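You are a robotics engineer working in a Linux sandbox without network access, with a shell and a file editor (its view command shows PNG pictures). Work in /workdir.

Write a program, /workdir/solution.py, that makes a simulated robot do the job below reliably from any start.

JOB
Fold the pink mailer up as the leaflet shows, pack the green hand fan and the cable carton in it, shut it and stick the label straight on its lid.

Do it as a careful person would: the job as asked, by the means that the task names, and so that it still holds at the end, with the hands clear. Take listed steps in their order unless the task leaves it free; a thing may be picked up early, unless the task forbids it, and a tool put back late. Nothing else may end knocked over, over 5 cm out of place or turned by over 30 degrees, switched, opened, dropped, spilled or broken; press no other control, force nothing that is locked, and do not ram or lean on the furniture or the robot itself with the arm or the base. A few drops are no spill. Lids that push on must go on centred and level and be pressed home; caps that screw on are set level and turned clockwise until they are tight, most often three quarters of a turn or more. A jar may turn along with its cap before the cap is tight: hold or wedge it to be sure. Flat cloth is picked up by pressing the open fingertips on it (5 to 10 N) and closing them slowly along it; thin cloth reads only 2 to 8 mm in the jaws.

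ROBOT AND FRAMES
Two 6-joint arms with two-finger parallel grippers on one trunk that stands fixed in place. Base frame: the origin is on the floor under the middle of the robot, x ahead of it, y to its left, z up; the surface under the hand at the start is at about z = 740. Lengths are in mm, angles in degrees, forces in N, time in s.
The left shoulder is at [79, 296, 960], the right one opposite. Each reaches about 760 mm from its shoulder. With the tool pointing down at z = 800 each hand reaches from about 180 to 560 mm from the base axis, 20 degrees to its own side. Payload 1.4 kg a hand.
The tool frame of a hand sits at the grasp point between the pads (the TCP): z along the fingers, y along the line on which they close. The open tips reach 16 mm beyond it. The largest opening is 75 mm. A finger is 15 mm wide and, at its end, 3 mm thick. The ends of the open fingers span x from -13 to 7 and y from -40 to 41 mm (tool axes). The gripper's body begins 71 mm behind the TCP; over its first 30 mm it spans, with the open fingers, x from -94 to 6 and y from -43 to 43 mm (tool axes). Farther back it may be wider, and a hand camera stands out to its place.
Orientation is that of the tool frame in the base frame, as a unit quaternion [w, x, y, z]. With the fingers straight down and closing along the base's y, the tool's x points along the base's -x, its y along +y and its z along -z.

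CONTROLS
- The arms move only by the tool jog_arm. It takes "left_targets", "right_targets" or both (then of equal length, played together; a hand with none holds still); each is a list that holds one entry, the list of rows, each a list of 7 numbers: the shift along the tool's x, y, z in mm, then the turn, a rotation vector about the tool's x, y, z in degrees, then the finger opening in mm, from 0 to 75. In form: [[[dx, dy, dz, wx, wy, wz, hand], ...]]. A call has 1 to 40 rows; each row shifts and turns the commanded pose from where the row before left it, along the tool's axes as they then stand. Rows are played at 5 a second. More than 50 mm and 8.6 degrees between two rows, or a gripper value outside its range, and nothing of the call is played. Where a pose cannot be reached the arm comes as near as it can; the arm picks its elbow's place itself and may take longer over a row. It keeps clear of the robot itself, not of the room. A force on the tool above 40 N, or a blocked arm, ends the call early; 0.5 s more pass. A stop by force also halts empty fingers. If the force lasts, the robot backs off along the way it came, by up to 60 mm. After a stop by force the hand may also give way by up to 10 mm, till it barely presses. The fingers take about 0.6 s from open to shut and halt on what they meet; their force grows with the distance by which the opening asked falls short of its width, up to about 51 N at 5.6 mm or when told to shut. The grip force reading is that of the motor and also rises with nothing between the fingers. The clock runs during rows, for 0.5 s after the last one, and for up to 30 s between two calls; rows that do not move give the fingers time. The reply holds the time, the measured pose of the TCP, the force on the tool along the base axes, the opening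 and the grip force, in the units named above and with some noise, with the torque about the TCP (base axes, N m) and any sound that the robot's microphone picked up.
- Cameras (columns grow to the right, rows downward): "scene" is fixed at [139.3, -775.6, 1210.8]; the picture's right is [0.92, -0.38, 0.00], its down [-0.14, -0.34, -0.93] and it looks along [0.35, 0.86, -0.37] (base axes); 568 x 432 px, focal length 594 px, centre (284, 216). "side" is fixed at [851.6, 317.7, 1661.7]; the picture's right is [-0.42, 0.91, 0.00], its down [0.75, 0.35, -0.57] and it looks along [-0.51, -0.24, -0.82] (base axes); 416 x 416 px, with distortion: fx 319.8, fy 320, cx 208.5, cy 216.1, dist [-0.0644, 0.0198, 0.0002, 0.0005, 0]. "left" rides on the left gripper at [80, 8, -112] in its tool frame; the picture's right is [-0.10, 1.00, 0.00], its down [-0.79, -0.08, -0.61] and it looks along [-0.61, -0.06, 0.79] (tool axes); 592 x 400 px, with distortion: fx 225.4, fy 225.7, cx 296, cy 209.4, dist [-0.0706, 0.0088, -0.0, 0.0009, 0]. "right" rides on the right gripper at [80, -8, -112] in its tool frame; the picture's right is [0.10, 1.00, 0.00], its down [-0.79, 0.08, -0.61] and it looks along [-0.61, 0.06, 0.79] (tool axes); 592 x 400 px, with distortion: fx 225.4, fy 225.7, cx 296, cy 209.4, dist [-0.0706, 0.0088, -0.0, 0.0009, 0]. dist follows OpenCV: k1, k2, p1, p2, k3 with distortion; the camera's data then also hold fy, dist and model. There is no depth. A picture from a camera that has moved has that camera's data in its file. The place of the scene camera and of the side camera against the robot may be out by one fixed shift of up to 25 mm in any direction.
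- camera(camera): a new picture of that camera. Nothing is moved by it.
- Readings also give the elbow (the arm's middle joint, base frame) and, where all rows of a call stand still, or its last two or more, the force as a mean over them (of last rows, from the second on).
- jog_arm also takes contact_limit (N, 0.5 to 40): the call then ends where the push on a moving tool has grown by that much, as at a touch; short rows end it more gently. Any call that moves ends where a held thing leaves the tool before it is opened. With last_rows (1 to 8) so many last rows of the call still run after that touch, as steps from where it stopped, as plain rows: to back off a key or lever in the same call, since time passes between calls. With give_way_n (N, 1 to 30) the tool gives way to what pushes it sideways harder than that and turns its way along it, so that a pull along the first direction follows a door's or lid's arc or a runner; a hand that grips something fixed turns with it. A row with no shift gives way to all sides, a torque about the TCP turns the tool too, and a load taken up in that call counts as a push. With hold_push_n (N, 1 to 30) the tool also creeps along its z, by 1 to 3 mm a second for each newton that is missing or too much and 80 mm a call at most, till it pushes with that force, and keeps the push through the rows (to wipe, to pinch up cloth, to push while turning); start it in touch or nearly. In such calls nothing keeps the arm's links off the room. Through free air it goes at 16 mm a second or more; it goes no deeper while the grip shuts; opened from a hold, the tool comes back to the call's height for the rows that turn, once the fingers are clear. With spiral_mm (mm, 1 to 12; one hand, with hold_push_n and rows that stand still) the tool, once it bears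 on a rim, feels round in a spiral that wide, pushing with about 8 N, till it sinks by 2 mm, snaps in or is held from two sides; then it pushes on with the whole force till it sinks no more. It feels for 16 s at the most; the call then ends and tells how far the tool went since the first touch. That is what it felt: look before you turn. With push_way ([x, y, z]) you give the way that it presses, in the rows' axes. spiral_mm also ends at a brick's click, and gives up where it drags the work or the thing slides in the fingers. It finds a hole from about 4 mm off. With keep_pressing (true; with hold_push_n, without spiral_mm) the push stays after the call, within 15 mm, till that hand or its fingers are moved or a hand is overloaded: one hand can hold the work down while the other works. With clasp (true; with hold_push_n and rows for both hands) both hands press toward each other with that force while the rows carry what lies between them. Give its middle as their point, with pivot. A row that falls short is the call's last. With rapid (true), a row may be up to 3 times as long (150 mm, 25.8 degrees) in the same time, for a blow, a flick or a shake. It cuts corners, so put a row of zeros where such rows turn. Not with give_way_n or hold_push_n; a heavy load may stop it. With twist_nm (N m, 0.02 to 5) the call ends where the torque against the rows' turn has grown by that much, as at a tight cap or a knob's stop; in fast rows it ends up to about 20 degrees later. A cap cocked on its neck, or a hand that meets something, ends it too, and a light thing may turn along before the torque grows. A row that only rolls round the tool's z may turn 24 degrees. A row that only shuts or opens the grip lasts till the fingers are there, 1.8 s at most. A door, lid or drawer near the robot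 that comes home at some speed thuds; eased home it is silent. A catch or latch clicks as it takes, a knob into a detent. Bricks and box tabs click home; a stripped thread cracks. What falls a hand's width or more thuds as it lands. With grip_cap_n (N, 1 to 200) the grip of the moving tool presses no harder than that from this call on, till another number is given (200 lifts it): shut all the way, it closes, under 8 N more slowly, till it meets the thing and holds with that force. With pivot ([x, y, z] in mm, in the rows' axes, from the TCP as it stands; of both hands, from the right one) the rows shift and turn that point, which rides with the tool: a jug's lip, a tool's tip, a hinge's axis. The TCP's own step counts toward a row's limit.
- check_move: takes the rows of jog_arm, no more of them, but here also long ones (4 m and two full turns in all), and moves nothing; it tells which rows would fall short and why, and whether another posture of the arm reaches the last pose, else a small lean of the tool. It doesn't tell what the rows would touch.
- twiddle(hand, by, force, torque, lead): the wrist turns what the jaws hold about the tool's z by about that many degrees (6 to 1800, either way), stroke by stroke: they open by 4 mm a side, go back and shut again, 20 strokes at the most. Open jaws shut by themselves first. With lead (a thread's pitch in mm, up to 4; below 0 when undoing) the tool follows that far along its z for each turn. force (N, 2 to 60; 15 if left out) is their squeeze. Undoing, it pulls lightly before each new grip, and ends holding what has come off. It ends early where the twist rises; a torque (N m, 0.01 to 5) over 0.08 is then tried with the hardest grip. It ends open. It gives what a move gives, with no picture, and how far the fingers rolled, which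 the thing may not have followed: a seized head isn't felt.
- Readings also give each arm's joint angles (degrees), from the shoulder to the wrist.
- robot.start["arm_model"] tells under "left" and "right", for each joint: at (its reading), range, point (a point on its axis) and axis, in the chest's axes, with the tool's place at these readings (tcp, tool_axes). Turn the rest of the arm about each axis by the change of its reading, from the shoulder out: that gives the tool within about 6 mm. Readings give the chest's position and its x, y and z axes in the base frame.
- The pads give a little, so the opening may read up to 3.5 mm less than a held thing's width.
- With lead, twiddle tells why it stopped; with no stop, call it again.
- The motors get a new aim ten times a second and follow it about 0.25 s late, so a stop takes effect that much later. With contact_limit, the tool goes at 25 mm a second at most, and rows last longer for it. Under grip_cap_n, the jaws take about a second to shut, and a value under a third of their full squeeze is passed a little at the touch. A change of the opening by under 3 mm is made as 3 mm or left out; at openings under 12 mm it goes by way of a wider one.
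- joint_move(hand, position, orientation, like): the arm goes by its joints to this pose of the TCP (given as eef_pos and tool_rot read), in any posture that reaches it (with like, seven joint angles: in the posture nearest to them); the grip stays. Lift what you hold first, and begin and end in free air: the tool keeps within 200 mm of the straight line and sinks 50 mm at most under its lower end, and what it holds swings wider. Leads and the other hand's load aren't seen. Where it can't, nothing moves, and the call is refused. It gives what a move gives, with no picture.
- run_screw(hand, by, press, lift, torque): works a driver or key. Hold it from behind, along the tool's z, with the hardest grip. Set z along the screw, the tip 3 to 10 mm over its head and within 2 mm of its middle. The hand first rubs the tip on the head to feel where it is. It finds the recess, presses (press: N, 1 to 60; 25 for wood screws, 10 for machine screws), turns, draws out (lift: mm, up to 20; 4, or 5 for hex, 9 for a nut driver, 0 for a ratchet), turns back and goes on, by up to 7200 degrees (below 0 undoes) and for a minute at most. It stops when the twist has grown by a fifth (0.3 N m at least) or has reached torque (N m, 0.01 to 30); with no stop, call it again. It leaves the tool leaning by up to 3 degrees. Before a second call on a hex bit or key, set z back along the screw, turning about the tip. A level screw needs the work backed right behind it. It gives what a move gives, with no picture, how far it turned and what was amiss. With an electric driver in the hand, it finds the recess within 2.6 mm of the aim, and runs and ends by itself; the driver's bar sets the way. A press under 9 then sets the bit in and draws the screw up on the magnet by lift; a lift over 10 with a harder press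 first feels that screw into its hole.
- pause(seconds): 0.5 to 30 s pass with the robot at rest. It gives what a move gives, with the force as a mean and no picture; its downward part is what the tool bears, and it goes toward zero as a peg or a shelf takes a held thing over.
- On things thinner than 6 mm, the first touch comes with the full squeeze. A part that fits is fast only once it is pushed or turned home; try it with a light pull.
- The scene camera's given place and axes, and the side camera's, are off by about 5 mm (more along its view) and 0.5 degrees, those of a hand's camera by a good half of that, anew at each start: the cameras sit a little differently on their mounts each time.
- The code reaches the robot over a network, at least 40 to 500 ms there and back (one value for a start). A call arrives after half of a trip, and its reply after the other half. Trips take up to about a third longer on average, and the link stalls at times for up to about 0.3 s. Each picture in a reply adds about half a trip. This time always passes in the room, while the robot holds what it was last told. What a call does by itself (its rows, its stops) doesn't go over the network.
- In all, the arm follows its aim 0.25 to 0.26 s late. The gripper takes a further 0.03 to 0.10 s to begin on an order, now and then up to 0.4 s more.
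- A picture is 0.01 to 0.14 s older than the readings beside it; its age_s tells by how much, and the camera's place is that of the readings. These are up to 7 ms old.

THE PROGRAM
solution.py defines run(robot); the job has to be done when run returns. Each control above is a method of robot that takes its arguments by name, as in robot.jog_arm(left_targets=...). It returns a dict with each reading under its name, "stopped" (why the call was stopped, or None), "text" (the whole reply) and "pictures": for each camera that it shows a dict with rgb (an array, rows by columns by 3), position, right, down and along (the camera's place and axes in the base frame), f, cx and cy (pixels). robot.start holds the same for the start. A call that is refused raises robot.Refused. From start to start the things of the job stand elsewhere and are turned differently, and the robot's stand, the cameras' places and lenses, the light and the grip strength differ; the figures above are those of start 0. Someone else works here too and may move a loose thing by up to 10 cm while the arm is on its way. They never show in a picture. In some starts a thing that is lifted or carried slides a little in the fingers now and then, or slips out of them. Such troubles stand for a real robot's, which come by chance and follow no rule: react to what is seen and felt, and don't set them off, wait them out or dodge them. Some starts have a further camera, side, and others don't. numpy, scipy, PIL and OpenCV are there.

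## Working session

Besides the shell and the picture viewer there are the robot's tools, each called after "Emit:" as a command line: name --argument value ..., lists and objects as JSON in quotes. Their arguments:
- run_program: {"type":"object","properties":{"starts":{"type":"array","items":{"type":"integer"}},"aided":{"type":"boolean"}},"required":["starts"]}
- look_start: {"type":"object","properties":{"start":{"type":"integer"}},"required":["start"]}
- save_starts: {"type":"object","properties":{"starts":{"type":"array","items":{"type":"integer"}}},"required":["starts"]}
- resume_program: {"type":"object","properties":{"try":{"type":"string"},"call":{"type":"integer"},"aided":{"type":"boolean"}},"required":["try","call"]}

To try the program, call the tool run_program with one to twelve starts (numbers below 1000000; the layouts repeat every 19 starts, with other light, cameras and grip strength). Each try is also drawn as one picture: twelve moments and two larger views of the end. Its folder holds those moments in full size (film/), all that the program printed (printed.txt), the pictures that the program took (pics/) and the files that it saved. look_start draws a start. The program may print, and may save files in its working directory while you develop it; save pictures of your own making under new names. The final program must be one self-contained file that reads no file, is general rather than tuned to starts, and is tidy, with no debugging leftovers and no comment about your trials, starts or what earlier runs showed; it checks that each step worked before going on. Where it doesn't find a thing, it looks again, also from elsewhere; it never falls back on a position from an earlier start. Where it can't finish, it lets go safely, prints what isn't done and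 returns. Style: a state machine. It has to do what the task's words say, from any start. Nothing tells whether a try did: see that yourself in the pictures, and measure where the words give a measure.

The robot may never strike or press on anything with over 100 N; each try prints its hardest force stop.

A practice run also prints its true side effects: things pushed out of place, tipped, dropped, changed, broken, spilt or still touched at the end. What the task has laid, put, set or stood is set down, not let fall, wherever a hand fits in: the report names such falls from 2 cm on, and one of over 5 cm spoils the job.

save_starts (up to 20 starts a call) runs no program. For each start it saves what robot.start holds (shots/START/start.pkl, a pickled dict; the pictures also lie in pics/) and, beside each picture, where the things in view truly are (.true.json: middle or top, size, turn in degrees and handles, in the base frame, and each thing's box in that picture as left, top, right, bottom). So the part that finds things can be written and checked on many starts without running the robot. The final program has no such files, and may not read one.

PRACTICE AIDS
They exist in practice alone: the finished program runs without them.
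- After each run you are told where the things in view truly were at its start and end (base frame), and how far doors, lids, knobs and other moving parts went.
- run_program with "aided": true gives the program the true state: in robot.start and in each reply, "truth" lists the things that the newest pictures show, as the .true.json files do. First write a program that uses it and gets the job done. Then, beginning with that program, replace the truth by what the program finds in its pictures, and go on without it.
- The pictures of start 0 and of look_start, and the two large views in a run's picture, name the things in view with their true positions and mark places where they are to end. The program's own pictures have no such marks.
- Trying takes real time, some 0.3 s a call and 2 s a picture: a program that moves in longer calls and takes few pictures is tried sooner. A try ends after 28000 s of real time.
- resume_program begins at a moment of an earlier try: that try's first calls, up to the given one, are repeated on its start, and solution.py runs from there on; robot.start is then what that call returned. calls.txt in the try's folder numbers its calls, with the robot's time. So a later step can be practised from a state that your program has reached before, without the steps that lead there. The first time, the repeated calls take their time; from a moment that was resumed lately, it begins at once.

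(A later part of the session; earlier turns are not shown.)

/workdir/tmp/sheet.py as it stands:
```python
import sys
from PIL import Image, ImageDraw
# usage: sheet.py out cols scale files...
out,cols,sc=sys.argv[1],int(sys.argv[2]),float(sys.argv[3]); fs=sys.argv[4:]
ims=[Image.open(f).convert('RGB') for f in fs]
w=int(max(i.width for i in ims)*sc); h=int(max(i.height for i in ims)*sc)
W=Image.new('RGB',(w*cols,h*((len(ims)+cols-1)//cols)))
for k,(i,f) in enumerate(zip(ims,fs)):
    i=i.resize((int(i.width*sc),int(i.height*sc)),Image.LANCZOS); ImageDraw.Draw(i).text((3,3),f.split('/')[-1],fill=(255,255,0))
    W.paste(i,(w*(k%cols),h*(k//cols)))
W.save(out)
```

```bash
cd /workdir; cat p/h_label.py p/g_goods.py p/e_arms.py; cat t/sheet.py; ls runs/115_start227
```

```text
# ---------------------------------------------------------------- the label, in a frame at its middle with x away from its free end

LABEL = 50.
LABEL_OUTLINE = oblong(-LABEL, LABEL, LABEL)
LABEL_BEND = LABEL / 3
ON_LID = shift(0, 0, 78)
HANGING = shift(x=-LABEL_BEND) @ pose(rot('y', 30)) @ shift(x=LABEL_BEND)
HOLD_TOP = way((29, 90, 79), lean(110, 12, 110), 50, force=(0, 0, -20))


def feeder_blocks(label):
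    """The feeder, and the label's free end that stands out from it."""
    return [block(label, (-28, -62, -75), (95, 62, 1)), block(label, (-54, -54, -6), (-28, 54, 4))]


class Pinch(NamedTuple):
    """The right hand's pads about the left (1) or right (-1) corner of the label's free end, which they bend up by tilt as they shut."""
    tilt: float
    swivel: float
    corner: int

    def way(self, grip=0., roll=0., lift=0.):
        """The pinch, rolled up about the inner side of that corner, and lifted."""
        bent = [-LABEL_BEND - 19 * cosd(self.tilt), 19 * sind(self.tilt)]
        x, z = np.array(bent) + np.subtract([-39, -10], bent) * grip / 32
        R = rot('y', self.tilt) @ rot('z', self.swivel * self.corner) @ rot('y', -90) @ lean(0, 0, 270)
        w = way((x, 30, z), R, grip, pad(grip, 1)).moved(shift(0, LABEL_BEND, lift) @ pose(rot('x', roll)) @ shift(y=-LABEL_BEND))
        return w if self.corner > 0 else w.mirrored()


def on_label(X, Y, force=0.):
    return way((X, Y, 78), lean(65, 20, 90), force=(0, 0, -force))


def find_label(tracker, views):
    """Pose of the label on its feeder, roughly, or None."""
    votes = tracker.from_above(views, lambda v: v.evidence('label'), 75)
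    place, share = match_shape(np.where(IN_REACH['right'], votes, np.minimum(votes, 0)), [LABEL_OUTLINE], np.arange(-45, 46, 5), 24)
    print('match label', place, round(share, 2))  # dev
    return on_table(*place, 75) if share > .95 else None


def fit_label(pic, camera, guess, tilt=1.):
    """Pose of a label from its white edges, tilted as guessed to within about tilt; and how many of their points agree."""
    turns = rot('z', np.repeat([0, 90, 180, 270], 16))
    points = np.einsum('nij,nj->ni', turns, np.c_[np.full(64, LABEL), np.tile(np.linspace(-44, 44, 16), 4), np.zeros(64)])
    outward = turns[:, :, 0]
    white = 2.5 * pic['rgb'].min(2) - 1.5 * pic['rgb'].max(2)

    def placed(x):
        return guess @ pose(from_rotvec(x[3:]), x[:3])

    def fitted(x):
        for radius in (12, 6, 3, 3):
            T = inv(camera) @ placed(x)
            pixels, normals = image_normals(pic, apply(T, points), np.cross(outward, [0, 0, 1]) @ T[:3, :3].T, outward @ T[:3, :3].T)
            found, fall = edge_search(white, pixels, normals, radius)
            before, after = (at_pixels(white, found + d * normals) for d in (-1.5, 2))
            in_glare = (fall > 12) & (before > 240) & (after < before - 12)
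            good = in_glare | (fall > 35) & (before > 80) & (after < .8 * before)

            def misses(x):
                return ((project(pic, apply(inv(camera) @ placed(x), points)) - found) * normals).sum(1)[good]

            def errors(x):
                off = misses(x)
                return np.r_[off / (1 + off ** 2) ** .4, x / [30, 30, 1.5 * tilt, tilt / 2, tilt, 8]]

            x = least_squares(errors, x).x
        return placed(x), (np.abs(misses(x)) < 1).sum()

    return max((fitted(np.array([x, y, 0., 0, 0, 0])) for x in (0, -14, 14) for y in (0, -14, 14)), key=lambda fit: fit[1])


# ---------------------------------------------------------------- the goods

def prism(outline, low, high):
    return np.array([(x, y, z) for x, y in outline for z in (low, high)], float)


def oblong(x0, x1, half):
    return np.array([(x0, -half), (x1, -half), (x1, half), (x0, half)], float)


class Goods(NamedTuple):
    """A thing to pack, in a frame on the table under its middle with x along it."""
    parts: list
    looks: list
    spot: tuple
    width: float
    packed: np.ndarray
    lean: float
    turns: tuple
    doubt: float

    def blocks(self, T):
        return [block(T, *part) for part in self.parts]

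    def balls(self):
        balls = []
        for low, high in self.parts:
            r = (high[2] - low[2]) / 2
            axes = [np.linspace(a + .8 * r, b - .8 * r, int((b - a) / r / 1.5) + 1) for a, b in zip(low[:2], high[:2])]
            balls += [(x, y, low[2] + r, r) for x in axes[0] for y in axes[1]]
        return np.array(balls)

    def grasp(self, camera, tilt, sideways=0):
        """Fingers on both long sides, with the camera toward one end and the tail leaning toward it."""
        return way(np.add(self.spot, (0, 0, abs(sideways) / 2)), rot('x', sideways) @ lean(camera, tilt, camera), self.width + 26)

    def mask(self, pic, camera, T):
        return silhouette(pic, [apply(inv(camera) @ T, hull) for hull in self.looks], convex=True)


FAN_HEAD = rot('z', np.arange(0, 360, 20))[:, :2, 0] * 45 + [48.5, 0]
GOODS = {'fan': Goods([((2, -46, 0), (95, 46, 42)), ((-95, -18, 0), (2, 18, 30))],
                      [prism(FAN_HEAD, 10, 32), prism(oblong(-74, 10, 17), 4, 28)],
                      (-30, 0, 10), 36, pose(rot('y', -10) @ rot('z', -90), (2, -8, 10)), 0, (0,), 0),
         'carton': Goods([((-37.5, -20, 0), (37.5, 20, 18))], [prism(oblong(-37.5, 37.5, 20), 0, 18)],
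                         (0, 0, 4), 40, pose(p=(-1, 50, 31)), 30, (0, 180), 10)}
IN_REACH = {hand: (norm(GRID - shoulder(hand)[:2]) < 790) & (GRID[..., 0] > 130) for hand in HANDS}


def find_goods(tracker, views, name):
    """Pose of a thing that lies on the table, or None."""
    goods, where = GOODS[name], IN_REACH['left']
    height = goods.looks[0][:, 2].max() - 3
    if name == 'carton':
        stripe = tracker.from_above(views, lambda v: v.teal, height) > .1
        where = where & (cv2.dilate(np.uint8(stripe), np.ones((21, 21))) > 0)
    votes = tracker.from_above(views, lambda v: v.evidence(name), height)
    place, share = match_shape(np.where(where, votes, np.minimum(votes, 0)), [hull[::2, :2] for hull in goods.looks],
                               np.arange(0, 360 / len(goods.turns), 12), 30)
    print('match', name, place, round(share, 2))  # dev
    return fit_goods(tracker, views, name, on_table(*place))[0] if share > 1. else None


def fit_goods(tracker, views, name, guess):
    """Pose near a guess where the thing's outline covers the most of its colour, and the share of that colour in it."""
    goods, score = GOODS[name], tracker.scorer(views, name, guess)

    def placed(x):
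        return guess @ pose(rot('z', x[2]), (*x[:2], 0))

    x, _ = climb(lambda x: score(lambda pic, camera: goods.mask(pic, camera, placed(x))), (0, 0, 0), (8, 8, 8), 5)
    camera = tracker.camera(views[-1])
    return placed(x), cv2.mean(views[-1].evidence(name), goods.mask(views[-1].pic, camera, placed(x)))[0]

# ---------------------------------------------------------------- motion

ARM_GUARD = 25.


def within_reach(hand, T):
    """The pose, if need be leaned back toward the shoulder about the fingertips."""
    tip = apply(T, TIP)
    axis = rot('z', azimuth_of(tip - shoulder(hand)))[:, 1]
    leaned = (shift(*tip) @ pose(from_rotvec(-deg * axis)) @ shift(*-tip) @ T for deg in range(13))
    return next((U for U in leaned if joint_margin(ik(hand, U)) > 2), T)


class Arms:
    """Moves the hands through true poses, by way of the tracker's model of the arms' errors."""

    def __init__(self, robot, tracker):
        self.robot, self.tracker = robot, tracker
        self.reply = robot.start
        self.aim = {h: read_pose(self.reply, h) for h in HANDS}
        self.grip = {h: float(np.clip(self.reply[h + '_width'], 0, 75)) for h in HANDS}
        self.load = dict.fromkeys(HANDS, NO_LOAD)
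        self.clicks = 0

    def reading(self, hand):
        return read_pose(self.reply, hand)

    def where(self, hand):
        return self.tracker.true_pose(hand, self.reading(hand))

    def width(self, hand):
        return self.reply[hand + '_width']

    def balls(self, hand):
        return arm_balls(hand, ik(hand, self.where(hand)), self.grip[hand], self.load[hand])

    def aim_for(self, hand, w):
        """The command that gives the way's pose, led beyond it so that the soft joints exert its force."""
        T = within_reach(hand, self.tracker.command(hand, w.pose))
        if not w.force.any():
            return T
        q = ik(hand, T)
        point = apply(T @ inv(w.pose), w.point)
        torque = np.array([axis @ np.cross(point - origin, w.force) for origin, axis, _ in chain(hand, q)])
        return fk(hand, np.clip(q + np.degrees(torque / 1000 / JOINT_STIFFNESS), *JOINT_RANGE.T))

    def rows(self, aims, step=15., turn=5.):
        """Rows of at most so much that lead one hand or both through lists of (aim, opening)."""
        aims = {h: [(self.aim[h], 0)] + aims[h] for h in aims}
        rows = {h: [] for h in aims}
        for legs in zip(*[zip(a, a[1:]) for a in aims.values()]):
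            moves = [inv(A) @ B for (A, _), (B, _) in legs]
            n = int(max(max(norm(D[:3, 3]) / step, norm(to_rotvec(D[:3, :3])) / turn) for D in moves)) + 1
            for hand, ((A, _), (B, grip)) in zip(aims, legs):
                rows[hand] += [(blend(A, B, (i + 1) / n), grip) for i in range(n)]
        return rows

    def follow(self, ways, step=15., turn=5., **options):
        """Straight moves through the ways of one hand or both."""
        self.play(self.rows({h: [(self.aim_for(h, w), w.grip) for w in ways[h]] for h in ways}, step, turn), **options)

    def travel(self, hand, w, blocks, step=40.):
        """Go to a way on a path that keeps clear of the blocks and of the other arm."""
        centres, radii = self.balls(OTHER[hand])

        def gaps(Q):
            return clearances(*arm_balls(hand, Q, w.grip, self.load[hand]), blocks, (centres, radii + ARM_GUARD))

        end = self.aim_for(hand, Way(w.pose))
        if joint_margin(ik(hand, end)) < 0:
            raise Trouble(f'the {hand} arm cannot reach that far')
        start, goal = (ik(hand, self.tracker.true_pose(hand, T)) for T in (self.aim[hand], end))
        if gaps(goal)[0, -1] < -ARM_GUARD:
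            raise Trouble(f'the {OTHER[hand]} arm is in the way')
        path = [ik(hand, self.tracker.command(hand, fk(hand, q))) for q in find_path(hand, start, goal, gaps)]
        rows = [(self.aim[hand], w.grip)] * 2 if w.grip < self.grip[hand] - 5 else []
        for a, b in zip(path, path[1:]):
            fine = [fk(hand, q) for q in np.linspace(a, b, 11)]
            moves = [inv(A) @ B for A, B in zip(fine, fine[1:])]
            n = int(10 * max(max(norm(D[:3, 3]) / step, norm(to_rotvec(D[:3, :3])) * 5 / step) for D in moves)) + 1
            rows += [(fk(hand, q), w.grip) for q in [*np.linspace(a, b, n + 1)[1:], b]]
        self.play({hand: rows + rows[-1:]})

    def targets(self, rows):
        """The rows as the robot takes them: each is a step from the one before."""
        def step(A, B, grip):
            D = inv(A) @ B
            return [*map(float, D[:3, 3]), *map(float, to_rotvec(D[:3, :3])), float(grip)]
        return {h + '_targets': [[step(A, B, grip) for (A, _), (B, grip) in zip([(self.aim[h], 0), *rows[h]], rows[h])]] for h in rows}

    def playable(self, rows):
        """The rows, but those that come too near the robot's body moved forward; raises Trouble if some still fall short."""
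        for _ in range(5):
            text = self.robot.check_move(**self.targets(rows))['text']
            self.clicks += text.count('click')
            short = re.search(r'(left|right) hand would fall short: row (\d+)', text)
            if not short:
                return rows
            hand, row = short[1], int(short[2]) - 1
            if hand not in rows or "robot's body" not in text:
                break
            gaps = clearances(*arm_balls(hand, [ik(hand, T) for T, _ in rows[hand]], 40), FURNITURE[1:]).min(1)
            steps = np.clip(gaps[row] + 6 - gaps, 0, 16)
            rows = {**rows, hand: [(shift(x=step) @ T, grip) for step, (T, grip) in zip(steps, rows[hand])]}
        raise Trouble(f'the move cannot be made: {text}')

    def play(self, rows, **options):
        """Send (aim, opening) rows; raises Trouble if the robot ends them early."""
        while all(rows.values()):
            part = self.playable({h: rows[h][:40] for h in rows})
            self.reply = self.robot.jog_arm(**self.targets(part), **options)
            self.clicks += self.reply['text'].count('click')
            stop = self.reply['stopped'] or self.reply['text'] * ('out of reach' in self.reply['text'])
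            last = re.search(r'row (\d+)', stop)
            done = int(last[1]) if last else 40
            for hand in part:
                self.aim[hand], self.grip[hand] = part[hand][:done][-1]
            if self.reply['stopped']:
                meant, self.aim = self.aim, {h: self.reading(h) for h in HANDS}
                if 'held thing left' not in stop or any(len(self.load[h]) for h in rows):
                    raise Trouble(f'the move was stopped: {stop}')
                self.play(self.rows({h: [(meant[h], self.grip[h])] for h in HANDS}))
            elif stop:
                raise Trouble('the move has fallen short')
            rows = {h: rows[h][done:] for h in rows}
import sys
from PIL import Image, ImageDraw
run,names=sys.argv[1].replace(':','_start'),sys.argv[2].split(','); cols=int(sys.argv[3]) if len(sys.argv)>3 else 3; sc=float(sys.argv[4]) if len(sys.argv)>4 else 1
names=[n if '_' in n else n.zfill(3)+'_left' for n in names]
w,h=int(592*sc),int(400*sc)
S=Image.new('RGB',(w*cols,h*((len(names)+cols-1)//cols)))
for i,n in enumerate(names):
    im=Image.open(f'/workdir/runs/{run}/pics/{n}.png').convert('RGB').resize((w,h)); ImageDraw.Draw(im).text((5,5),n,fill=(255,0,0)); S.paste(im,(w*(i%cols),h*(i//cols)))
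S.save('/workdir/tmp/a.png')
calls.txt
film
film.png
pics
printed.txt
solution.py
```

```bash
cd /workdir; python3 t/sheet.py 115:227 632_right,635_right,653,669_scene,677_right,680_right,698,716_right,725_right,743,759_scene,761_right 3 1
```

```text
(no output)
```

View /workdir/tmp/a.png

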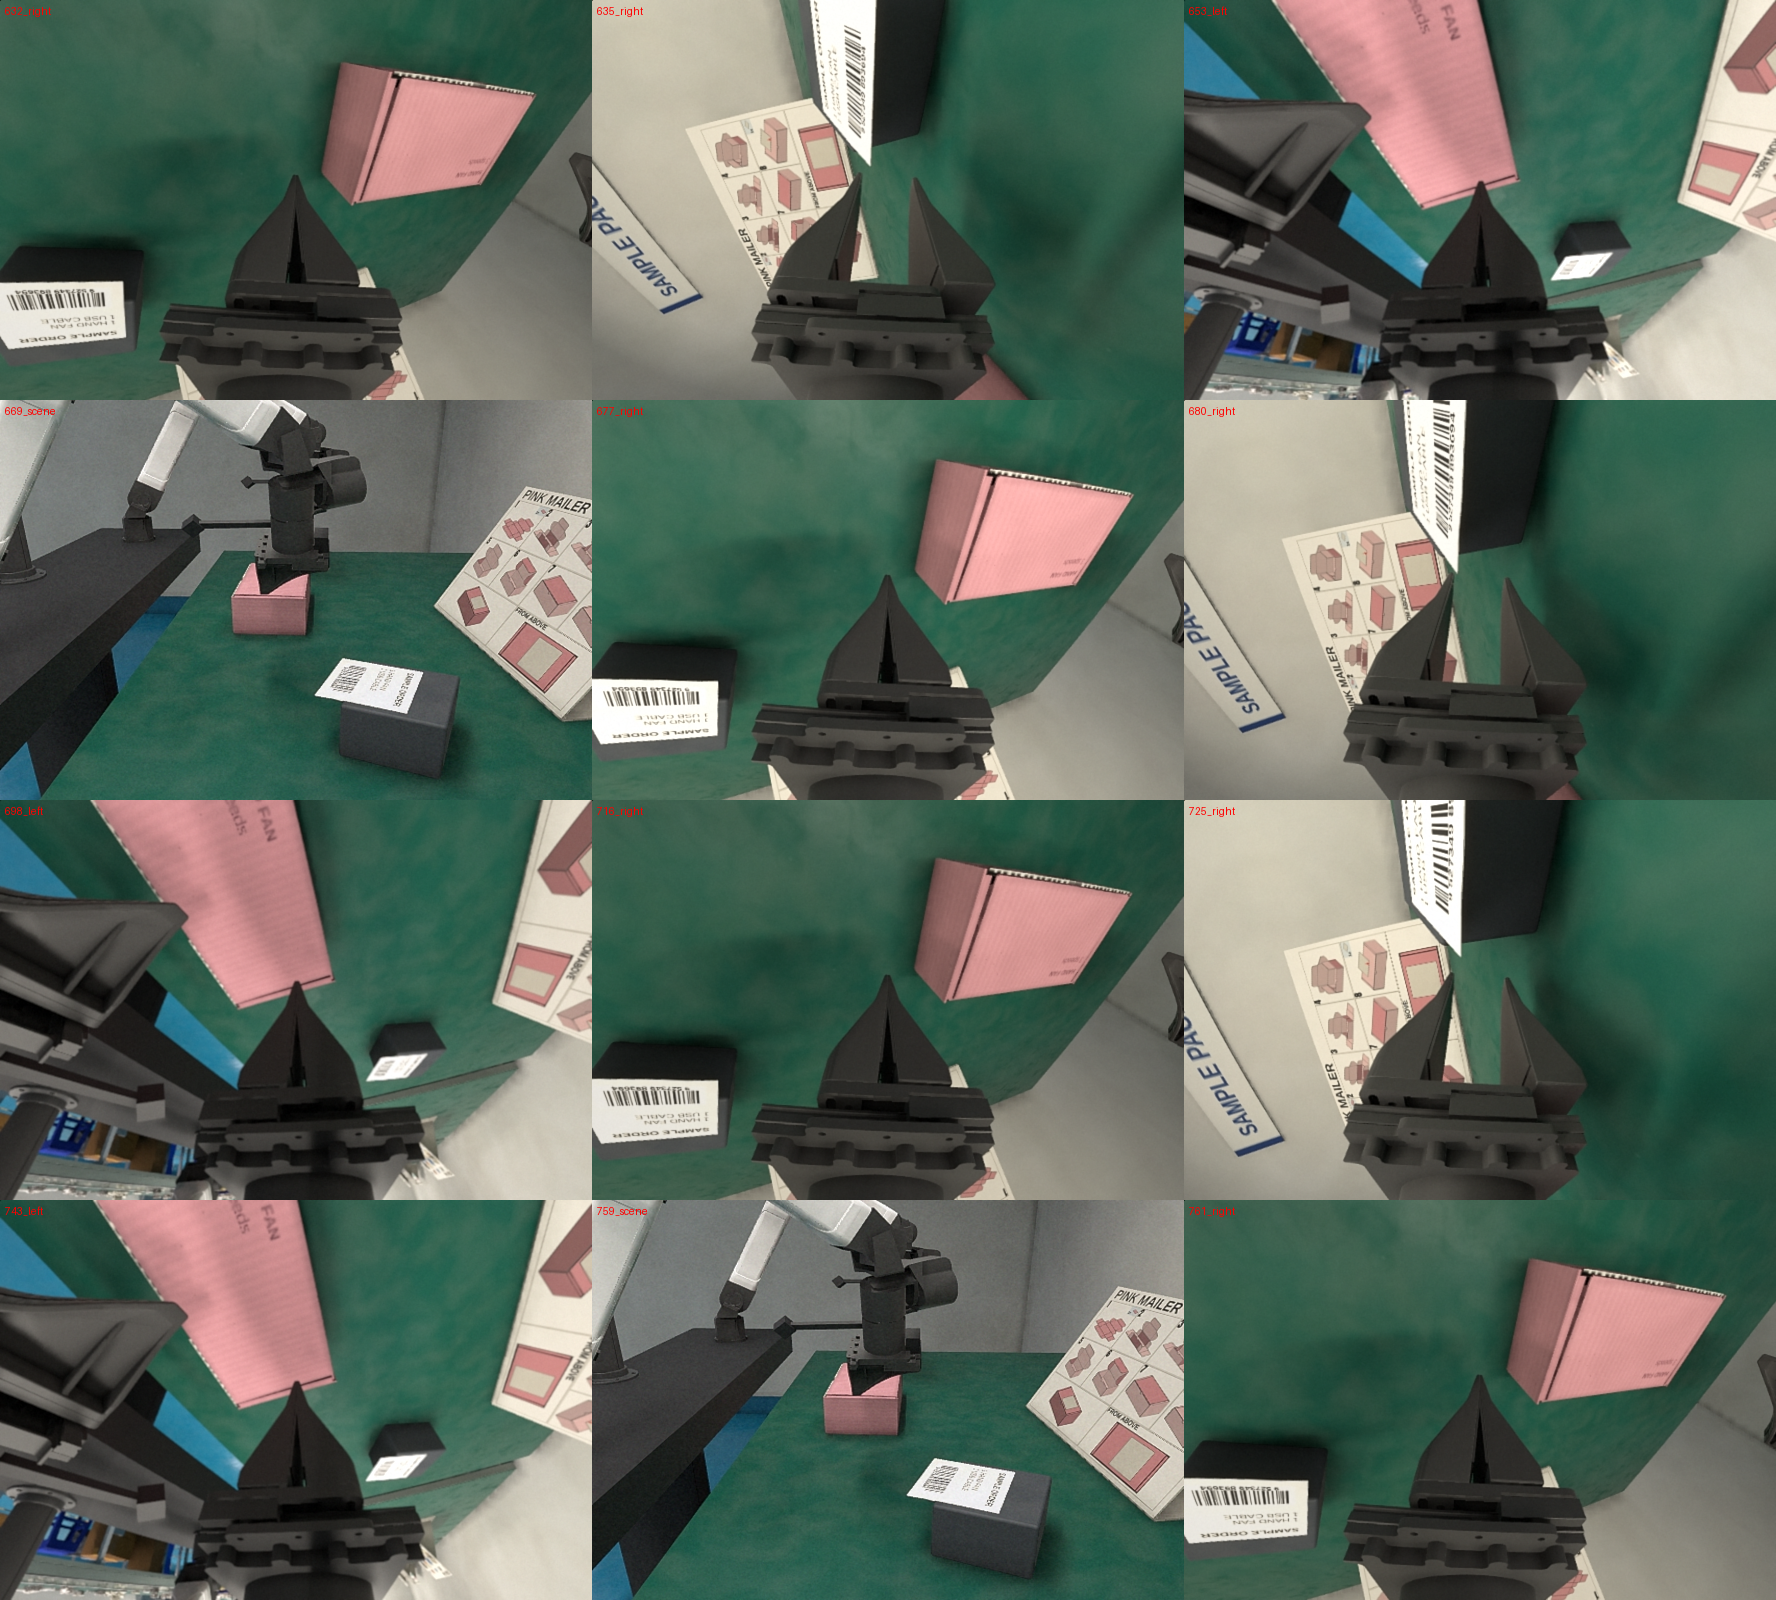

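```bash
cd /workdir; cat t/lab.py; ls -d runs/*start189 runs/*start151 runs/*start132 runs/*start94 runs/*start190 runs/*start228 runs/*start207 2>/dev/null; grep -h "^grip\|^label " runs/*start151/printed.txt runs/*start132/printed.txt runs/*start94/printed.txt; ls runs/*start189/pics | grep right.png | tail -5; cat runs/115_start227/pics/635_right.json; head -c 600 runs/115_start227/calls.txt
```

```text
from v import *
import json
from PIL import Image
def pic_of(run,n):
    d=json.load(open(f'/workdir/runs/{run}/pics/{n}.json')); d['rgb']=np.array(Image.open(f'/workdir/runs/{run}/pics/{n}.png').convert('RGB')); return d
X,LOCK=pickle.load(open('/workdir/tmp/closed.pkl','rb'))
def calib(pic):
    v=View('side',pic,{}); t=Tracker(start(0)); t.x[Tracker.FOLDS]=X[Tracker.FOLDS]; t.expect('lid',89.5,.5); t.locked=set(LOCK)
    C=camera_pose(pic)
    for i in range(48,51): t.loosen(i,2.5,0)
    best=None
    for yaw in (0,20):
        t.place((400,60,yaw),30); p=t.search([v],80); u=copy.deepcopy(t); u.place(p,8)
        for _ in range(3):
            f=u.update(v); 
            for i in range(48,51): u.loosen(i,2.5,u.x[i])
            for i in range(51,54): u.loosen(i,10,u.x[i])
        if best is None or f[0]>best[0][0]: best=f,u
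    return v,best[1],best[0]
def draw(im,pic,C,T,col):
    P=project(pic,apply(inv(C)@T,dense(LABEL_OUTLINE,0))); cv2.polylines(im,[np.int32(P*2*8)],True,col,1,cv2.LINE_AA,3)
if __name__=='__main__':
    ims=[]
    for run,n,held in (('113_start160','616_left',1),('113_start160','650_left',0),('113_start180','637_left',1),('113_start180','751_left',0)):
        pic=pic_of(run,n); v,t,f=calib(pic); C=t.camera(v); im=over(v,t,n,1); im=cv2.resize(im,None,fx=2,fy=2)
        guess=t.box()@ON_LID@shift(z=35*held); draw(im,pic,C,guess,(0,200,0))
        T,a=fit_label(pic,C,guess,6 if held else 1); draw(im,pic,C,T,(0,0,255)); off=inv(guess)@T
        print(run,n,f,t.x[Tracker.BOX],a,off[:3,3],to_rotvec(off[:3,:3]),yaw_of(off)); ims.append(im[:520,:900])
    sheet(ims,2)
runs/100_start94
runs/105_start132
runs/111_start151
runs/113_start189
runs/114_start190
runs/114_start207
runs/115_start228
528_right.png
543_right.png
549_right.png
601_right.png
604_right.png
{"position": [323.2, -283.0, 883.2], "right": [-0.5014, 0.1039, -0.859], "down": [-0.4129, 0.8438, 0.343], "along": [0.7604, 0.5266, -0.3801], "f": 225.4, "cx": 296.0, "cy": 209.4, "fy": 225.7, "dist": [-0.0706, 0.0088, -0.0, 0.0009, 0], "model": "radial", "age_s": 0.046}1 0.2 s camera
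2 0.6 s camera
3 1.1 s check_move
4 3.0 s jog_arm
5 3.3 s camera
6 3.7 s check_move
7 6.7 s jog_arm
8 6.9 s camera
9 7.3 s check_move
10 9.7 s jog_arm
11 9.9 s camera
12 10.3 s check_move
13 12.7 s jog_arm
14 12.9 s camera
15 13.5 s check_move
16 17.5 s jog_arm
17 17.8 s camera
18 18.4 s check_move
19 22.1 s jog_arm
20 22.4 s camera
21 22.8 s check_move
22 25.1 s jog_arm
23 25.4 s camera
24 25.8 s check_move
25 28.2 s jog_arm
26 28.4 s camera
27 28.8 s check_move
28 31.4 s jog_arm
29 31.6 s camera
30 32.1 s check_move
31 34.6 s jog_arm
32 34.9 s camera
33 35.3 s camera
34 35.7 s
```

```bash
cd /workdir; cat p/c1_track.py | sed -n 1,140p; cat p/x_dev.py | head -150
```

```text
# ---------------------------------------------------------------- tracking

def outline_samples():
    """Points along every panel's outline: place, outward normal, panel number, whether on a fold."""
    samples = []
    for number, (name, panel) in enumerate(PANELS.items()):
        edges = np.roll(panel.outline, -1, 0) - panel.outline
        sense = np.sign((panel.outline[:, 0] * edges[:, 1] - panel.outline[:, 1] * edges[:, 0]).sum())
        for k, (corner, edge) in enumerate(zip(panel.outline, edges)):
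            length = norm(edge)
            if length > 6 and not (name.endswith('inner') and k in (3, 7)):
                normal = [*unit([edge[1], -edge[0]]) * sense, 0]
                samples += [([*corner + t * edge, CARD / 2], normal, number, k in panel.folds)
                            for t in np.linspace(3 / length, 1 - 3 / length, max(1, int(length / 4.5)))]
    return [np.array(column) for column in zip(*samples)]


def dense(outline, z):
    """A polygon with corners every 25 mm, so that it can bend in a picture."""
    sides = [np.linspace(a, b, int(norm(b - a) / 25) + 1, endpoint=False) for a, b in zip(outline, np.roll(outline, -1, 0))]
    return np.insert(np.vstack(sides), 2, z, 1)


EDGE_POINTS, EDGE_NORMALS, EDGE_PANELS, EDGE_IS_FOLD = outline_samples()
PANEL_SHAPES = [dense(panel.outline, CARD / 2) for panel in PANELS.values()]
MOVED_BY = {hinge: np.array([hinge in lineage(name) for name in PANELS]) for hinge in HINGES}
FINGER_OUTLINE = np.array([[-45.1, 0, -41.2], [-10.3, 0, 10.1], [6.8, 0, 13.2], [6.8, 2.25, 13.2],
                           [7.2, 6.65, -13.7], [7.8, 23.1, -55]])


def finger_samples(width):
    """Points and tangents on the fingers' outline as the hand camera sees it."""
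    points, tangents = [], []
    for s in (1, -1):
        for k, parts in ((0, np.linspace(.35, .9, 6 * (width > 20))), (2, [.5, .5]),
                         (3, np.linspace(.12, .85, 7)), (4, np.linspace(.08, .85, 12))):
            edge = FINGER_OUTLINE[k + 1] - FINGER_OUTLINE[k]
            points += [(FINGER_OUTLINE[k] + t * edge + [0, width / 2, 0]) * [1, s, 1] for t in parts]
            tangents += [unit(edge) * [s, 1, s]] * len(parts)
    return np.array(points), np.array(tangents)


def twist(A, B):
    D = B @ inv(A)
    return np.r_[cv2.Rodrigues(D[:3, :3])[0].ravel(), D[:3, 3]]


def wrenches(pic, camera, points, normals):
    """How a twist of the points moves their pixels along the normals."""
    pixels = project(pic, apply(inv(camera), points))
    g = np.stack([((project(pic, apply(inv(camera), points + .1 * e)) - pixels) * normals).sum(1) / .1
                  for e in np.eye(3)], 1)
    return np.c_[np.cross(points, g), g]


def mailer_mask(pic, camera, poses):
    to_camera = inv(camera)
    return silhouette(pic, [apply(to_camera @ T, shape) for T, shape in zip(poses.values(), PANEL_SHAPES)])


def hidden(eye, points, poses):
    """Which points lie behind a panel."""
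    behind = np.zeros(len(points), bool)
    for name, T in poses.items():
        a, b = apply(inv(T), eye), apply(inv(T), points)
        t = (a[2] - CARD / 2) / (a[2] - b[:, 2] + 1e-9)
        crossing = (t > 0) & ((1 - t) * norm(b - a) > 4)
        behind[crossing] |= inside(PANELS[name].outline, (a + t[:, None] * (b - a))[crossing, :2])
    return behind


def mailer_edges(view, camera, poses, radius):
    """The edges of the pink faces that are found: their samples, points, normals and misses; how many agree and were due."""
    T = np.array(list(poses.values()))[EDGE_PANELS]
    points = np.einsum('nij,nj->ni', T[:, :3, :3], EDGE_POINTS) + T[:, :3, 3]
    outward, up = np.einsum('nij,nj->ni', T[:, :3, :3], EDGE_NORMALS), T[:, :3, 2]
    sight = unit(camera[:3, 3] - points)
    facing = (sight * up).sum(1)
    points += up * np.sign(facing)[:, None] * CARD / 2
    seen, R = apply(inv(camera), points), camera[:3, :3]
    pixels, normals = image_normals(view.pic, seen, np.cross(outward, up) @ R, outward @ R)
    shown = (seen[:, 2] > 20) & (np.abs(facing) > .12) & (at_pixels(view.dim, pixels - 4 * normals, 1) < .5)
    shown[shown] = ~hidden(camera[:3, 3], (points - 2 * outward)[shown], poses)
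    cut_width = CARD * (sight * outward).sum(1) * view.pic['f'] / norm(seen) * ~EDGE_IS_FOLD
    beyond = pixels + normals * (3 + np.maximum(cut_width, 0))[:, None]
    outermost = at_pixels(mailer_mask(view.pic, camera, poses), beyond, 1) < .5
    due = shown & outermost & (at_pixels(view.dim, beyond + normals, 1) < .5)
    found, fall = edge_search(view.pinkness, pixels, normals, radius)
    before, after = (at_pixels(view.redness, found + d * normals) for d in (-2.5, 2))
    clear = (at_pixels(view.dim, found + 3.5 * normals, 1) < .5) & (after < .04)
    cut = (cut_width > 1.5) & (radius < 6) & (after < .75 * before)
    glare = (at_pixels(view.light, found - 2.5 * normals) > 210) & (before > 0) & (after < -.1)
    good = shown & (fall > 14) & ((before > .06) | glare) & np.where(outermost, clear, cut)
    misses = ((pixels - found) * normals).sum(1)
    agreeing = (due & good & (np.abs(misses) < 2.5)).sum()
    return good, points[good], normals[good], misses[good], (agreeing, due.sum())


def finger_edges(view, mount, radius):
    """Points, normals and misses of the fingers' outline, where it shows against the mailer."""
    points, tangents = finger_samples(view.width)
    pixels, normals = image_normals(view.pic, apply(inv(mount), points), tangents @ mount[:3, :3])
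    found, fall = edge_search(-view.light, pixels, normals, min(radius, 8))
    good = (fall > 30) & (at_pixels(view.pinkness, found + 2.5 * normals) > 18)
    return points[good], normals[good], ((pixels - found) * normals).sum(1)[good]


class Tracker:
    """A Kalman filter over the errors of the arms and the cameras, the mailer's pose and its folds."""
    ERRORS = {'left': slice(0, 21), 'right': slice(21, 42), 'scene': slice(42, 48), 'side': slice(48, 54)}
    BOX = slice(54, 57)
    FOLDS = slice(57, 57 + len(HINGES))

    def __init__(self, start):
        self.x = np.zeros(self.FOLDS.stop)
        spread = np.full(len(self.x), 1e-3)
        for name, part in self.ERRORS.items():
            if name in HANDS:
                self.x[part][17:] = .04, .1, .6, 1.05
                spread[part] = (1.5, 1.5, 1.5, 3, 3, 2.5,  # joint offsets
                                .25, .25, .25, 2, 2, 4,  # camera mount
                                8, 8, 4, .7, .7,  # shift and tilt of the arm's foot
                                .04, .06, .25, .3)  # sag per N m
            else:
                spread[part] = .5, .5, .5, 14, 14, 14
        self.P = np.diag(spread ** 2)
        self.locked = set()
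        self.mounts = {h: inv(read_pose(start, h)) @ camera_pose(start['pictures'][h]) for h in HANDS}

    def index(self, hinge):
        return self.FOLDS.start + HINGES.index(hinge)

    def loosen(self, i, spread, value):
        self.P[i, :] = self.P[:, i] = 0
        self.x[i], self.P[i, i] = value, spread ** 2

    def place(self, place, spread):
        for i, value in enumerate(place):
            self.loosen(self.BOX.start + i, spread / (4 if i == 2 else 1), value)

# ================================================================ development only
import pickle, glob, os, traceback, builtins, sys, time
np.set_printoptions(suppress=True, precision=1, linewidth=200)
SHORT = {h: (h[0].upper() + {'front ear': 'fe', 'back ear': 'be'}.get(h.split(' ', 1)[1], h.split()[-1][:3]) if ' ' in h else h) for h in HINGES}
LONG = {v: k for k, v in SHORT.items()}
DRY = False; EXP = None; RESUME = False; STOP = None; GUARD = True; PEEK = True
OUT = []
def print(*a):
    line = ' '.join(map(str, a)); OUT.append(line)
    if DRY: builtins.print(line) if DRY > 1 or ':' in line else 0
    else: open('dev.txt', 'a').write(line + '\n')


def truth_of(reply):
    out = {}
    for t in reply.get('truth', []):
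        n = t['name'].replace('pink mailer ', '')
        for a, b in ((' wall top', ' top'), (' lid wing', ' wing'), (' wall', ''), (' flap', ''), ('pink mailer', 'box'), ('green hand ', ''), ('cable ', '')):
            n = n.replace(a, b)
        out[n] = t
    return out


class Spy:
    def __init__(s, robot):
        s.robot, s.start, s.Refused, s.n, s.log, s.ang, s.seen, s.tbox, s.things, s.job, s.state = robot, robot.start, robot.Refused, 0, [], dict(FLAT), {}, None, {}, None, ''
        s.checks = 0; s.note(robot.start)

    def note(s, r):
        tr = truth_of(r); s.things.update(tr); s.seen.update({k: s.n for k in tr})
        s.ang = {k: tr[k]['now'] if k in tr and 'now' in tr[k] else s.ang[k] for k in HINGES}
        if 'box' in tr: s.tbox = [*tr['box']['centre'], wrap(tr['box']['yaw'] + 90), tr['box']['tilt']]

    def fresh(s, k): return s.seen.get(k, -9) >= s.n - 4

    def thing(s, n):
        if n not in s.things: return ''
        t = s.things[n]; B = on_table(*np.array(s.tbox)[[0, 1, 3]]); return f"{n}{'' if s.fresh(n) else '?'}{apply(inv(B), t['centre']).round()} yaw{wrap(t['yaw'] - s.tbox[3]):.0f} tilt{t['tilt']}"

    def __getattr__(s, name):
        def call(**kw):
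            j = s.job
            if s.log: s.log[-1]['aim'] = dict(j.arms.aim)
            r = getattr(s.robot, name)(**kw)
            if name == 'check_move':
                s.checks += 1
                if 'every row' not in r['text'] or 'click' in r['text']: print('  NOTE check', s.n, r['text'][:230])
                return r
            s.n += 1; s.note(r)
            ex = [x for x in r['text'].split('\n') if x and not x.startswith(('left_', 'right_', 'time', 'chest', 'stops so', 'left joints', 'right joints'))]
            if ex and name != 'camera': print('  NOTE', s.n, ex)
            f = sys._getframe(1); stack = []
            while f and f.f_code.co_name not in ('work', 'attempt'): stack.append(f.f_code.co_name); f = f.f_back
            if not DRY: s.log.append(dict(n=s.n, number=s.n + s.checks, call=name, kw=kw, r=r, ang=s.ang, seen={k for k in s.seen if s.seen[k] == s.n}, tbox=s.tbox, x=j.tracker.x.copy(), P=j.tracker.P.copy() if name == 'camera' else None,
                              locked=set(j.tracker.locked), aim=dict(j.arms.aim), arms={k: v for k, v in j.arms.reply.items() if k != 'pictures'}, stack=stack[::-1], things=dict(s.things),
                              job=freeze(copy.deepcopy({k: getattr(j, k) for k in ('holding', 'things', 'carried', 'expected', 'otherwise', 'feeder', 'pinch')}))))
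            return r
        return call


class Dev(Job):
    def report(s, tag, names=None):
        spy, A = s.robot, s.tracker.angles(); names = names or [k for k in HINGES if k not in s.tracker.locked and max(abs(spy.ang[k]), abs(A[k])) > 3]
        if spy.tbox is None: return print(f'#{spy.n} {tag}', s.tracker.x[Tracker.BOX], *[f'{SHORT[k]}={A[k]:.0f}' for k in names])
        tb = np.array(spy.tbox)[[0, 1, 3]]
        print(f'#{spy.n} {tag}', *[f"{SHORT[k]}={A[k]:.0f}/{spy.ang[k]:.0f}{'' if spy.fresh(k) else '?'}" for k in names], f"box{tb.round()} err{s.tracker.x[Tracker.BOX] - tb}" + (f' TILT{spy.tbox[4]}' if spy.tbox[4] > 1 else '') + '?' * (not spy.fresh('box')))

    def agrees(s, views):
        fits = [s.tracker.update(v) for v in views]; a, d = sum(fits)
        if any(x < .7 * y for x, y in fits) or a < 40: print('  weak', s.robot.n, *[f'{v.name[:2]}{x}/{y}' for v, (x, y) in zip(views, fits)])
        return a > max(.6 * d, 20)

    def check(s, hand):
        expected = s.expected
        s.robot.log and s.robot.log[-1].update(expected=expected)
        try: super().check(hand)
        finally:
            s.report('check', list(expected)); spy = s.robot
            for k in HINGES:
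                if spy.tbox and spy.fresh(k) and k not in s.tracker.locked and abs(spy.ang[k] - s.angle(k)) > 8:
                    print(f'  VISION {SHORT[k]} {s.angle(k):.0f} is {spy.ang[k]:.0f}')
                    if GUARD: s.tracker.expect(k, spy.ang[k], 3)

    def put(s, T, height):
        name = s.carried[0]; super().put(T, height)
        if not DRY: print('  put', s.robot.thing(name), s.robot.things.get(name, {}).get('centre'))

    def in_box(s, name):
        r = super().in_box(name); print('  ', s.robot.thing(name)); return r

    def recover(s):
        print('  at', s.robot.n, s.robot.log[-1]['stack'] if s.robot.log else '', 'w', s.arms.width('left'), s.arms.width('right'))
        if PEEK and not DRY: [s.view(c) for c in (*s.fixed, *HANDS)]
        s.report('trouble'); super().recover(); s.report('recovered')


def wrapped(name):
    def state(s):
        spy = s.robot; spy.state = name
        if not DRY:
            plain = lambda o: {k: ({a: b for a, b in v.items() if a != 'pictures'} if k == 'reply' else v) for k, v in o.__dict__.items() if k not in ('robot', 'tracker', 'arms')}
            d = dict(state=name, job=plain(s), tracker=plain(s.tracker), arms=plain(s.arms), spy={k: getattr(spy, k) for k in ('n', 'ang', 'tbox', 'things', 'seen')})
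            SNAPS[spy.n] = freeze(copy.deepcopy(d)); SNAPS[spy.n]['key'] = key_of(s.arms.reply)
        s.report(f'== {name} t={s.arms.reply["time_s"]:.0f}')
        if name == STOP: return 'done'
        return getattr(Job, name)(s)
    return state
for _name in STATES: setattr(Dev, _name, wrapped(_name))
SNAPS = {}
def key_of(r): return [*np.round(r['left_eef_pos'], 1), *np.round(r['right_eef_pos'], 1)]


TUPLES = {c.__name__: c for c in (Way, Block, Pinch)}
def freeze(o):
    if type(o).__name__ in TUPLES: return {'__t': type(o).__name__, 'v': freeze(list(o))}
    if isinstance(o, dict): return {k: freeze(v) for k, v in o.items()}
    return type(o)(freeze(v) for v in o) if type(o) in (list, tuple) else o
def thaw(o):
    if isinstance(o, dict): return TUPLES[o['__t']](*thaw(o['v'])) if '__t' in o else {k: thaw(v) for k, v in o.items()}
    return type(o)(thaw(v) for v in o) if type(o) in (list, tuple) else o


def run(robot):
    spy = Spy(robot); state = STATES[0]
    if RESUME:
        r = robot.start; key = np.array([*r['left_eef_pos'], *r['right_eef_pos']] if 'left_eef_pos' in r else next(iter(r['pictures'].values()))['position'])
        cands = {f: pickle.load(open(f, 'rb')) for f in glob.glob('/workdir/tmp/snaps/*.pkl')}
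        f = min(cands, key=lambda f: norm(cands[f]['key'] - key) if len(cands[f]['key']) == len(key) else 1e9); print('from', f, round(norm(cands[f]['key'] - key), 2))
        d = thaw(cands[f]); state = d['state']; spy.origin = f.split('/')[-1][:-4]
        j = Dev.__new__(Dev); j.robot = spy; j.tracker = Tracker.__new__(Tracker); j.arms = Arms.__new__(Arms); j.arms.robot, j.arms.tracker = spy, j.tracker
        j.otherwise = []; j.__dict__.update(d['job']); j.tracker.__dict__.update(d['tracker']); j.arms.__dict__.update(d['arms']); spy.__dict__.update(d['spy'])
        j.holding = {h: w and next(v for k, v in globals().items() if k.startswith('HOLD_') and norm(v.point - w.point) < 12) for h, w in j.holding.items()}
    else: j = Dev(spy)
    spy.job = j
    try: state = EXP(j) if EXP else work(j, state)
    except Exception: print('CRASH:', traceback.format_exc()[-900:])
    finally:
        j.report('end'); print(*[spy.thing(n) for n in ('fan', 'carton', 'label')])
        builtins.print(state, spy.state, f't={j.arms.reply["time_s"]:.0f}', sum(':' in l and 'NOTE' not in l for l in OUT), 'troubles')
        if not DRY: pickle.dump(spy.log, open('log.pkl', 'wb')); pickle.dump(SNAPS, open('snaps.pkl', 'wb'))
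    return j


def show(j, h, tag, hs=('out', 'top', 'inn', 'fe', 'be')):
    spy, r = j.robot, j.arms.reply; W = inv(j.box) @ j.arms.where(h); c = h[0].upper(); tb = spy.tbox
    print(f'{spy.n} {tag:8}', *[f"{k}={spy.ang[LONG.get(c + k) or LONG[k]]:.0f}" + '?' * (spy.seen[LONG.get(c + k) or LONG[k]] < spy.n) for k in hs], f"tip{apply(W, TIP).round().astype(int)} w{r[h + '_width']:.1f} F{np.round(r[h + '_ft_force']).astype(int)} box{tb[0]:.0f},{tb[1]:.0f},{tb[3]:.0f}", f'tilt{tb[4]}' * (tb[4] > 1), j.arms.clicks or '')
```

```bash
cd /workdir; ls runs/115_start227/pics | grep right.png | tail -22 | tr '\n' ' '; echo; grep -n camera runs/115_start227/calls.txt | tail -32 | tr '\n' ' '; echo; cat t/v.py | head -40; cat t/lab3.py; sed -n 140,200p p/c1_track.py; grep -h "^grip\|^label " runs/*start151/dev.txt runs/*start132/dev.txt runs/*start94/dev.txt
```

```text
329_right.png 332_right.png 352_right.png 459_right.png 500_right.png 510_right.png 525_right.png 529_right.png 542_right.png 552_right.png 559_right.png 574_right.png 580_right.png 632_right.png 635_right.png 671_right.png 677_right.png 680_right.png 716_right.png 722_right.png 725_right.png 761_right.png 
529:529 829.5 s camera 530:530 829.9 s camera 531:531 830.4 s camera 536:536 841.9 s camera 541:541 850.3 s camera 548:548 867.0 s camera 549:549 867.5 s camera 550:550 867.9 s camera 579:579 903.2 s camera 580:580 903.6 s camera 581:581 904.0 s camera 588:588 915.7 s camera 591:591 921.1 s camera 609:609 948.2 s camera 624:624 967.8 s camera 625:625 968.2 s camera 626:626 968.6 s camera 627:627 969.0 s camera 632:632 974.6 s camera 635:635 980.4 s camera 653:653 1007.6 s camera 668:668 1027.1 s camera 669:669 1027.5 s camera 670:670 1027.9 s camera 671:671 1028.3 s camera 676:676 1033.7 s camera 679:679 1039.0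 s camera 697:697 1066.1 s camera 712:712 1085.8 s camera 713:713 1086.2 s camera 714:714 1086.6 s camera 715:715 1087.0 s camera 
"usage: v.py run_start n1,n2,... [cols] [scale] [m]: logged pictures with the tracker's overlay"
from data import *
def logs(name): return pickle.load(open(f'/workdir/runs/{name}/log.pkl','rb'))
def tracker_at(name,L,n,after=True):
    t=Tracker(start_of(name,L)); l=next(l for l in L if l['n']>=n and l['P'] is not None); t.x=l['x'].copy(); t.P=l['P'].copy(); t.locked=set(l['locked'])
    if after: t.x=next((k['x'] for k in L if k['n']>n and k['call']!='camera'),L[-1]['x']).copy()
    return t
def start_of(name,L):
    st={'pictures':{}}
    for h in HANDS:
        l=next((l for l in L if l['call']=='camera' and l['kw']['camera']==h),None)
        if l is None: s0=start(0); st['pictures'][h]=s0['pictures'][h]; st.update({k:v for k,v in s0.items() if k.startswith(h)}); continue
        st['pictures'][h]=l['r']['pictures'][h]; st.update({k:v for k,v in l['arms'].items() if k.startswith(h)})
    return st
def view_of(l): c=l['kw']['camera']; return View(c,l['r']['pictures'][c],l['arms'])
if __name__=='__main__':
    name=sys.argv[1].replace(':','_start'); L=logs(name); ims=[]; sc=float(sys.argv[4]) if len(sys.argv)>4 else 1
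    for n in eval('[%s]'%sys.argv[2]):
        l=next(l for l in L if l['n']>=n and l['call']=='camera'); v=view_of(l); t=tracker_at(name,L,l['n'])
        mode=sys.argv[5] if len(sys.argv)>5 else 'o'
        if 'o' in mode: ims.append(over(v,t,f"{l['n']} {v.name}",sc))
        if 'r' in mode: im=cv2.resize(v.pic['rgb'][...,::-1].copy(),None,fx=sc,fy=sc,interpolation=cv2.INTER_AREA); cv2.putText(im,f"{l['n']} {v.name}",(4,20),0,.6,(0,255,255),2); ims.append(im)
        if 'm' in mode: ims.append(cv2.resize(masks(v),None,fx=sc,fy=sc))
    sheet(ims,int(sys.argv[3]) if len(sys.argv)>3 else 2)
from lab import *
import time
from multiprocessing import Pool
old=fit_label
BLUR=0; CLOSE=0; FALL=12
exec(open('/workdir/tmp/h_try.py').read())
D=pickle.load(open('/workdir/tmp/labels.pkl','rb'))
def hang(a): return shift(x=-LABEL_BEND)@pose(rot('y',a))@shift(x=LABEL_BEND)
if not os.path.exists('/workdir/tmp/labels2.pkl'):
    E=[]
    for run,n,ref,held in (('113_start160','616_left','616_left',1),('113_start160','650_left','650_left',0),('113_start180','637_left','751_left',1),('113_start180','670_left','751_left',0),('113_start180','681_left','751_left',0),('113_start180','751_left','751_left',0)):
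        v,t,f=calib(pic_of(run,ref)); pic=pic_of(run,n); v=View('side',pic,{})
        if n!=ref: t.drift(); print(t.update(v))
        E.append(dict(name=run+n,kind='lay_label' if held else 'press_label',pic=pic,C=t.camera(v),G=t.box()@ON_LID@shift(z=35*held),pinch=(32,0,1),fin=None))
    pickle.dump(E,open('/workdir/tmp/labels2.pkl','wb'))
D+=pickle.load(open('/workdir/tmp/labels2.pkl','rb'))
def one(a):
    d,gain=a; pic=dict(d['pic']); held=d['kind']=='lay_label'
    pic['rgb']=np.uint8(np.clip(pic['rgb']*gain,0,255))
    G=d['G']@hang(30) if held else d['G']
    t0=time.time(); T,a=fit_label(pic,d['C'],G,4 if held else 1); dt=time.time()-t0; off=inv(d['G'])@T
    To,ao=T,a; oo=inv(d['G'])@To
    return a,off[:3,3],to_rotvec(off[:3,:3]),yaw_of(off),ao,oo[:3,3],yaw_of(oo),dt
if __name__=='__main__':
    exec(sys.argv[1])
    with Pool() as P:
        R=[P.map(one,[(d,g) for d in D]) for g in (1.,1.5,2.2)]
    for i,d in enumerate(D):
        r=R[0][i]
        if d['name'].startswith('113') or r[0]<55 or max(norm((q[i][1]-r[1])[:2])+abs(q[i][3]-r[3]) for q in R[1:])>1.5:
            if not (d['kind'][0]=='p' and d['name'][:3]=='105'): print(d['name'][4:],d['kind'][:3],r[0],r[1],r[2],*[f'| {q[i][0]} d{norm((q[i][1]-r[1])[:2]):.1f} {q[i][3]-r[3]:.1f}' for q in R[1:]])
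    print(np.mean([r[7] for r in R[0]]))
            self.loosen(self.BOX.start + i, spread / (4 if i == 2 else 1), value)

    def expect(self, hinge, angle, spread=6.):
        self.loosen(self.index(hinge), spread, angle)

    def doubt(self, hinge):
        return self.P[self.index(hinge), self.index(hinge)] ** .5

    def lock(self, angles):
        """These folds are now held fast by others."""
        for hinge, angle in angles.items():
            self.expect(hinge, angle, 1)
        self.locked |= set(angles)

    def drift(self):
        """The mailer may have slid a little, and what stands off the table may have given way."""
        spread = np.zeros(len(self.x))
        spread[self.BOX] = 2.5, 2.5, .8
        for name, T in panel_poses(EYE, self.angles()).items():
            if name != 'base' and name not in self.locked:
                spread[self.index(name)] = 1.2 if apply(T, dense(PANELS[name].outline, 0))[:, 2].max() > 8 else .15
        self.P += np.diag(spread ** 2)

    def box(self, x=None):
        return on_table(*(self.x if x is None else x)[self.BOX])

    def angles(self, x=None):
        return dict(zip(HINGES, (self.x if x is None else x)[self.FOLDS]))

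    def poses(self, x=None):
        return panel_poses(self.box(x), self.angles(x))

    @staticmethod
    def foot(hand, errors):
        R = from_rotvec([*errors[15:17], 0])
        return pose(R, shoulder(hand) - R @ shoulder(hand) + errors[12:15])

    def joint_offsets(self, hand):
        return self.x[self.ERRORS[hand]][:6]

    def true_pose(self, hand, reading, x=None):
        errors = (self.x if x is None else x)[self.ERRORS[hand]]
        q = ik(hand, reading)
        return self.foot(hand, errors) @ fk(hand, q + errors[:6] + np.r_[0, errors[17:], 0] * gravity_torque(hand, q))

    def command(self, hand, T):
        """The reading at which the tool is truly at T."""
        errors = self.x[self.ERRORS[hand]]
        q = ik(hand, inv(self.foot(hand, errors)) @ T) - errors[:6]
        sag = np.r_[0, errors[17:], 0]
        return fk(hand, q - sag * gravity_torque(hand, q - sag * gravity_torque(hand, q)))

    def mount(self, hand, x):
        errors = x[self.ERRORS[hand]]
        return self.mounts[hand] @ pose(from_rotvec(errors[6:9]), errors[9:12])

    def camera(self, view, x=None, jitter=np.zeros(6)):
        x = self.x if x is None else x
        if view.name in HANDS:
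            reading = camera_pose(view.pic) @ inv(self.mounts[view.name])
            T, mount = self.true_pose(view.name, reading, x), self.mount(view.name, x)
grip (32, 0, 1) [376.7 126.1] 0
label 64 [-1.2 -1.   2. ] [-0.  -0.9  1.6]
label held 59 [-3.8 -2.1 -6.7] [ 2.2 32.5  0.5]
label on lid 64 [ 1.5  2.5 -1.4] [ 0.1 -2.1 -0.7]
grip (32, 0, 1) [388.  125.5] 0
label 64 [-0.4  0.4  1.9] [-0.1 -0.8  1.3]
label held 59 [-3.8 -3.9 -5.9] [ 2.  32.   0.3]
label on lid 64 [3.  1.1 3.1] [ 0.2  1.  -0.8]
grip (32, 0) [386.   74.3] -4
label 62 [-1.5 -1.4  1.9] [-0.  -0.8  1.4]
label held 59 [ -3.    2.8 -14.5] [ 2.5 20.  -0.3]
label on lid 64 [0.3 2.2 2.6] [ 0.3  1.  -0.3]
```

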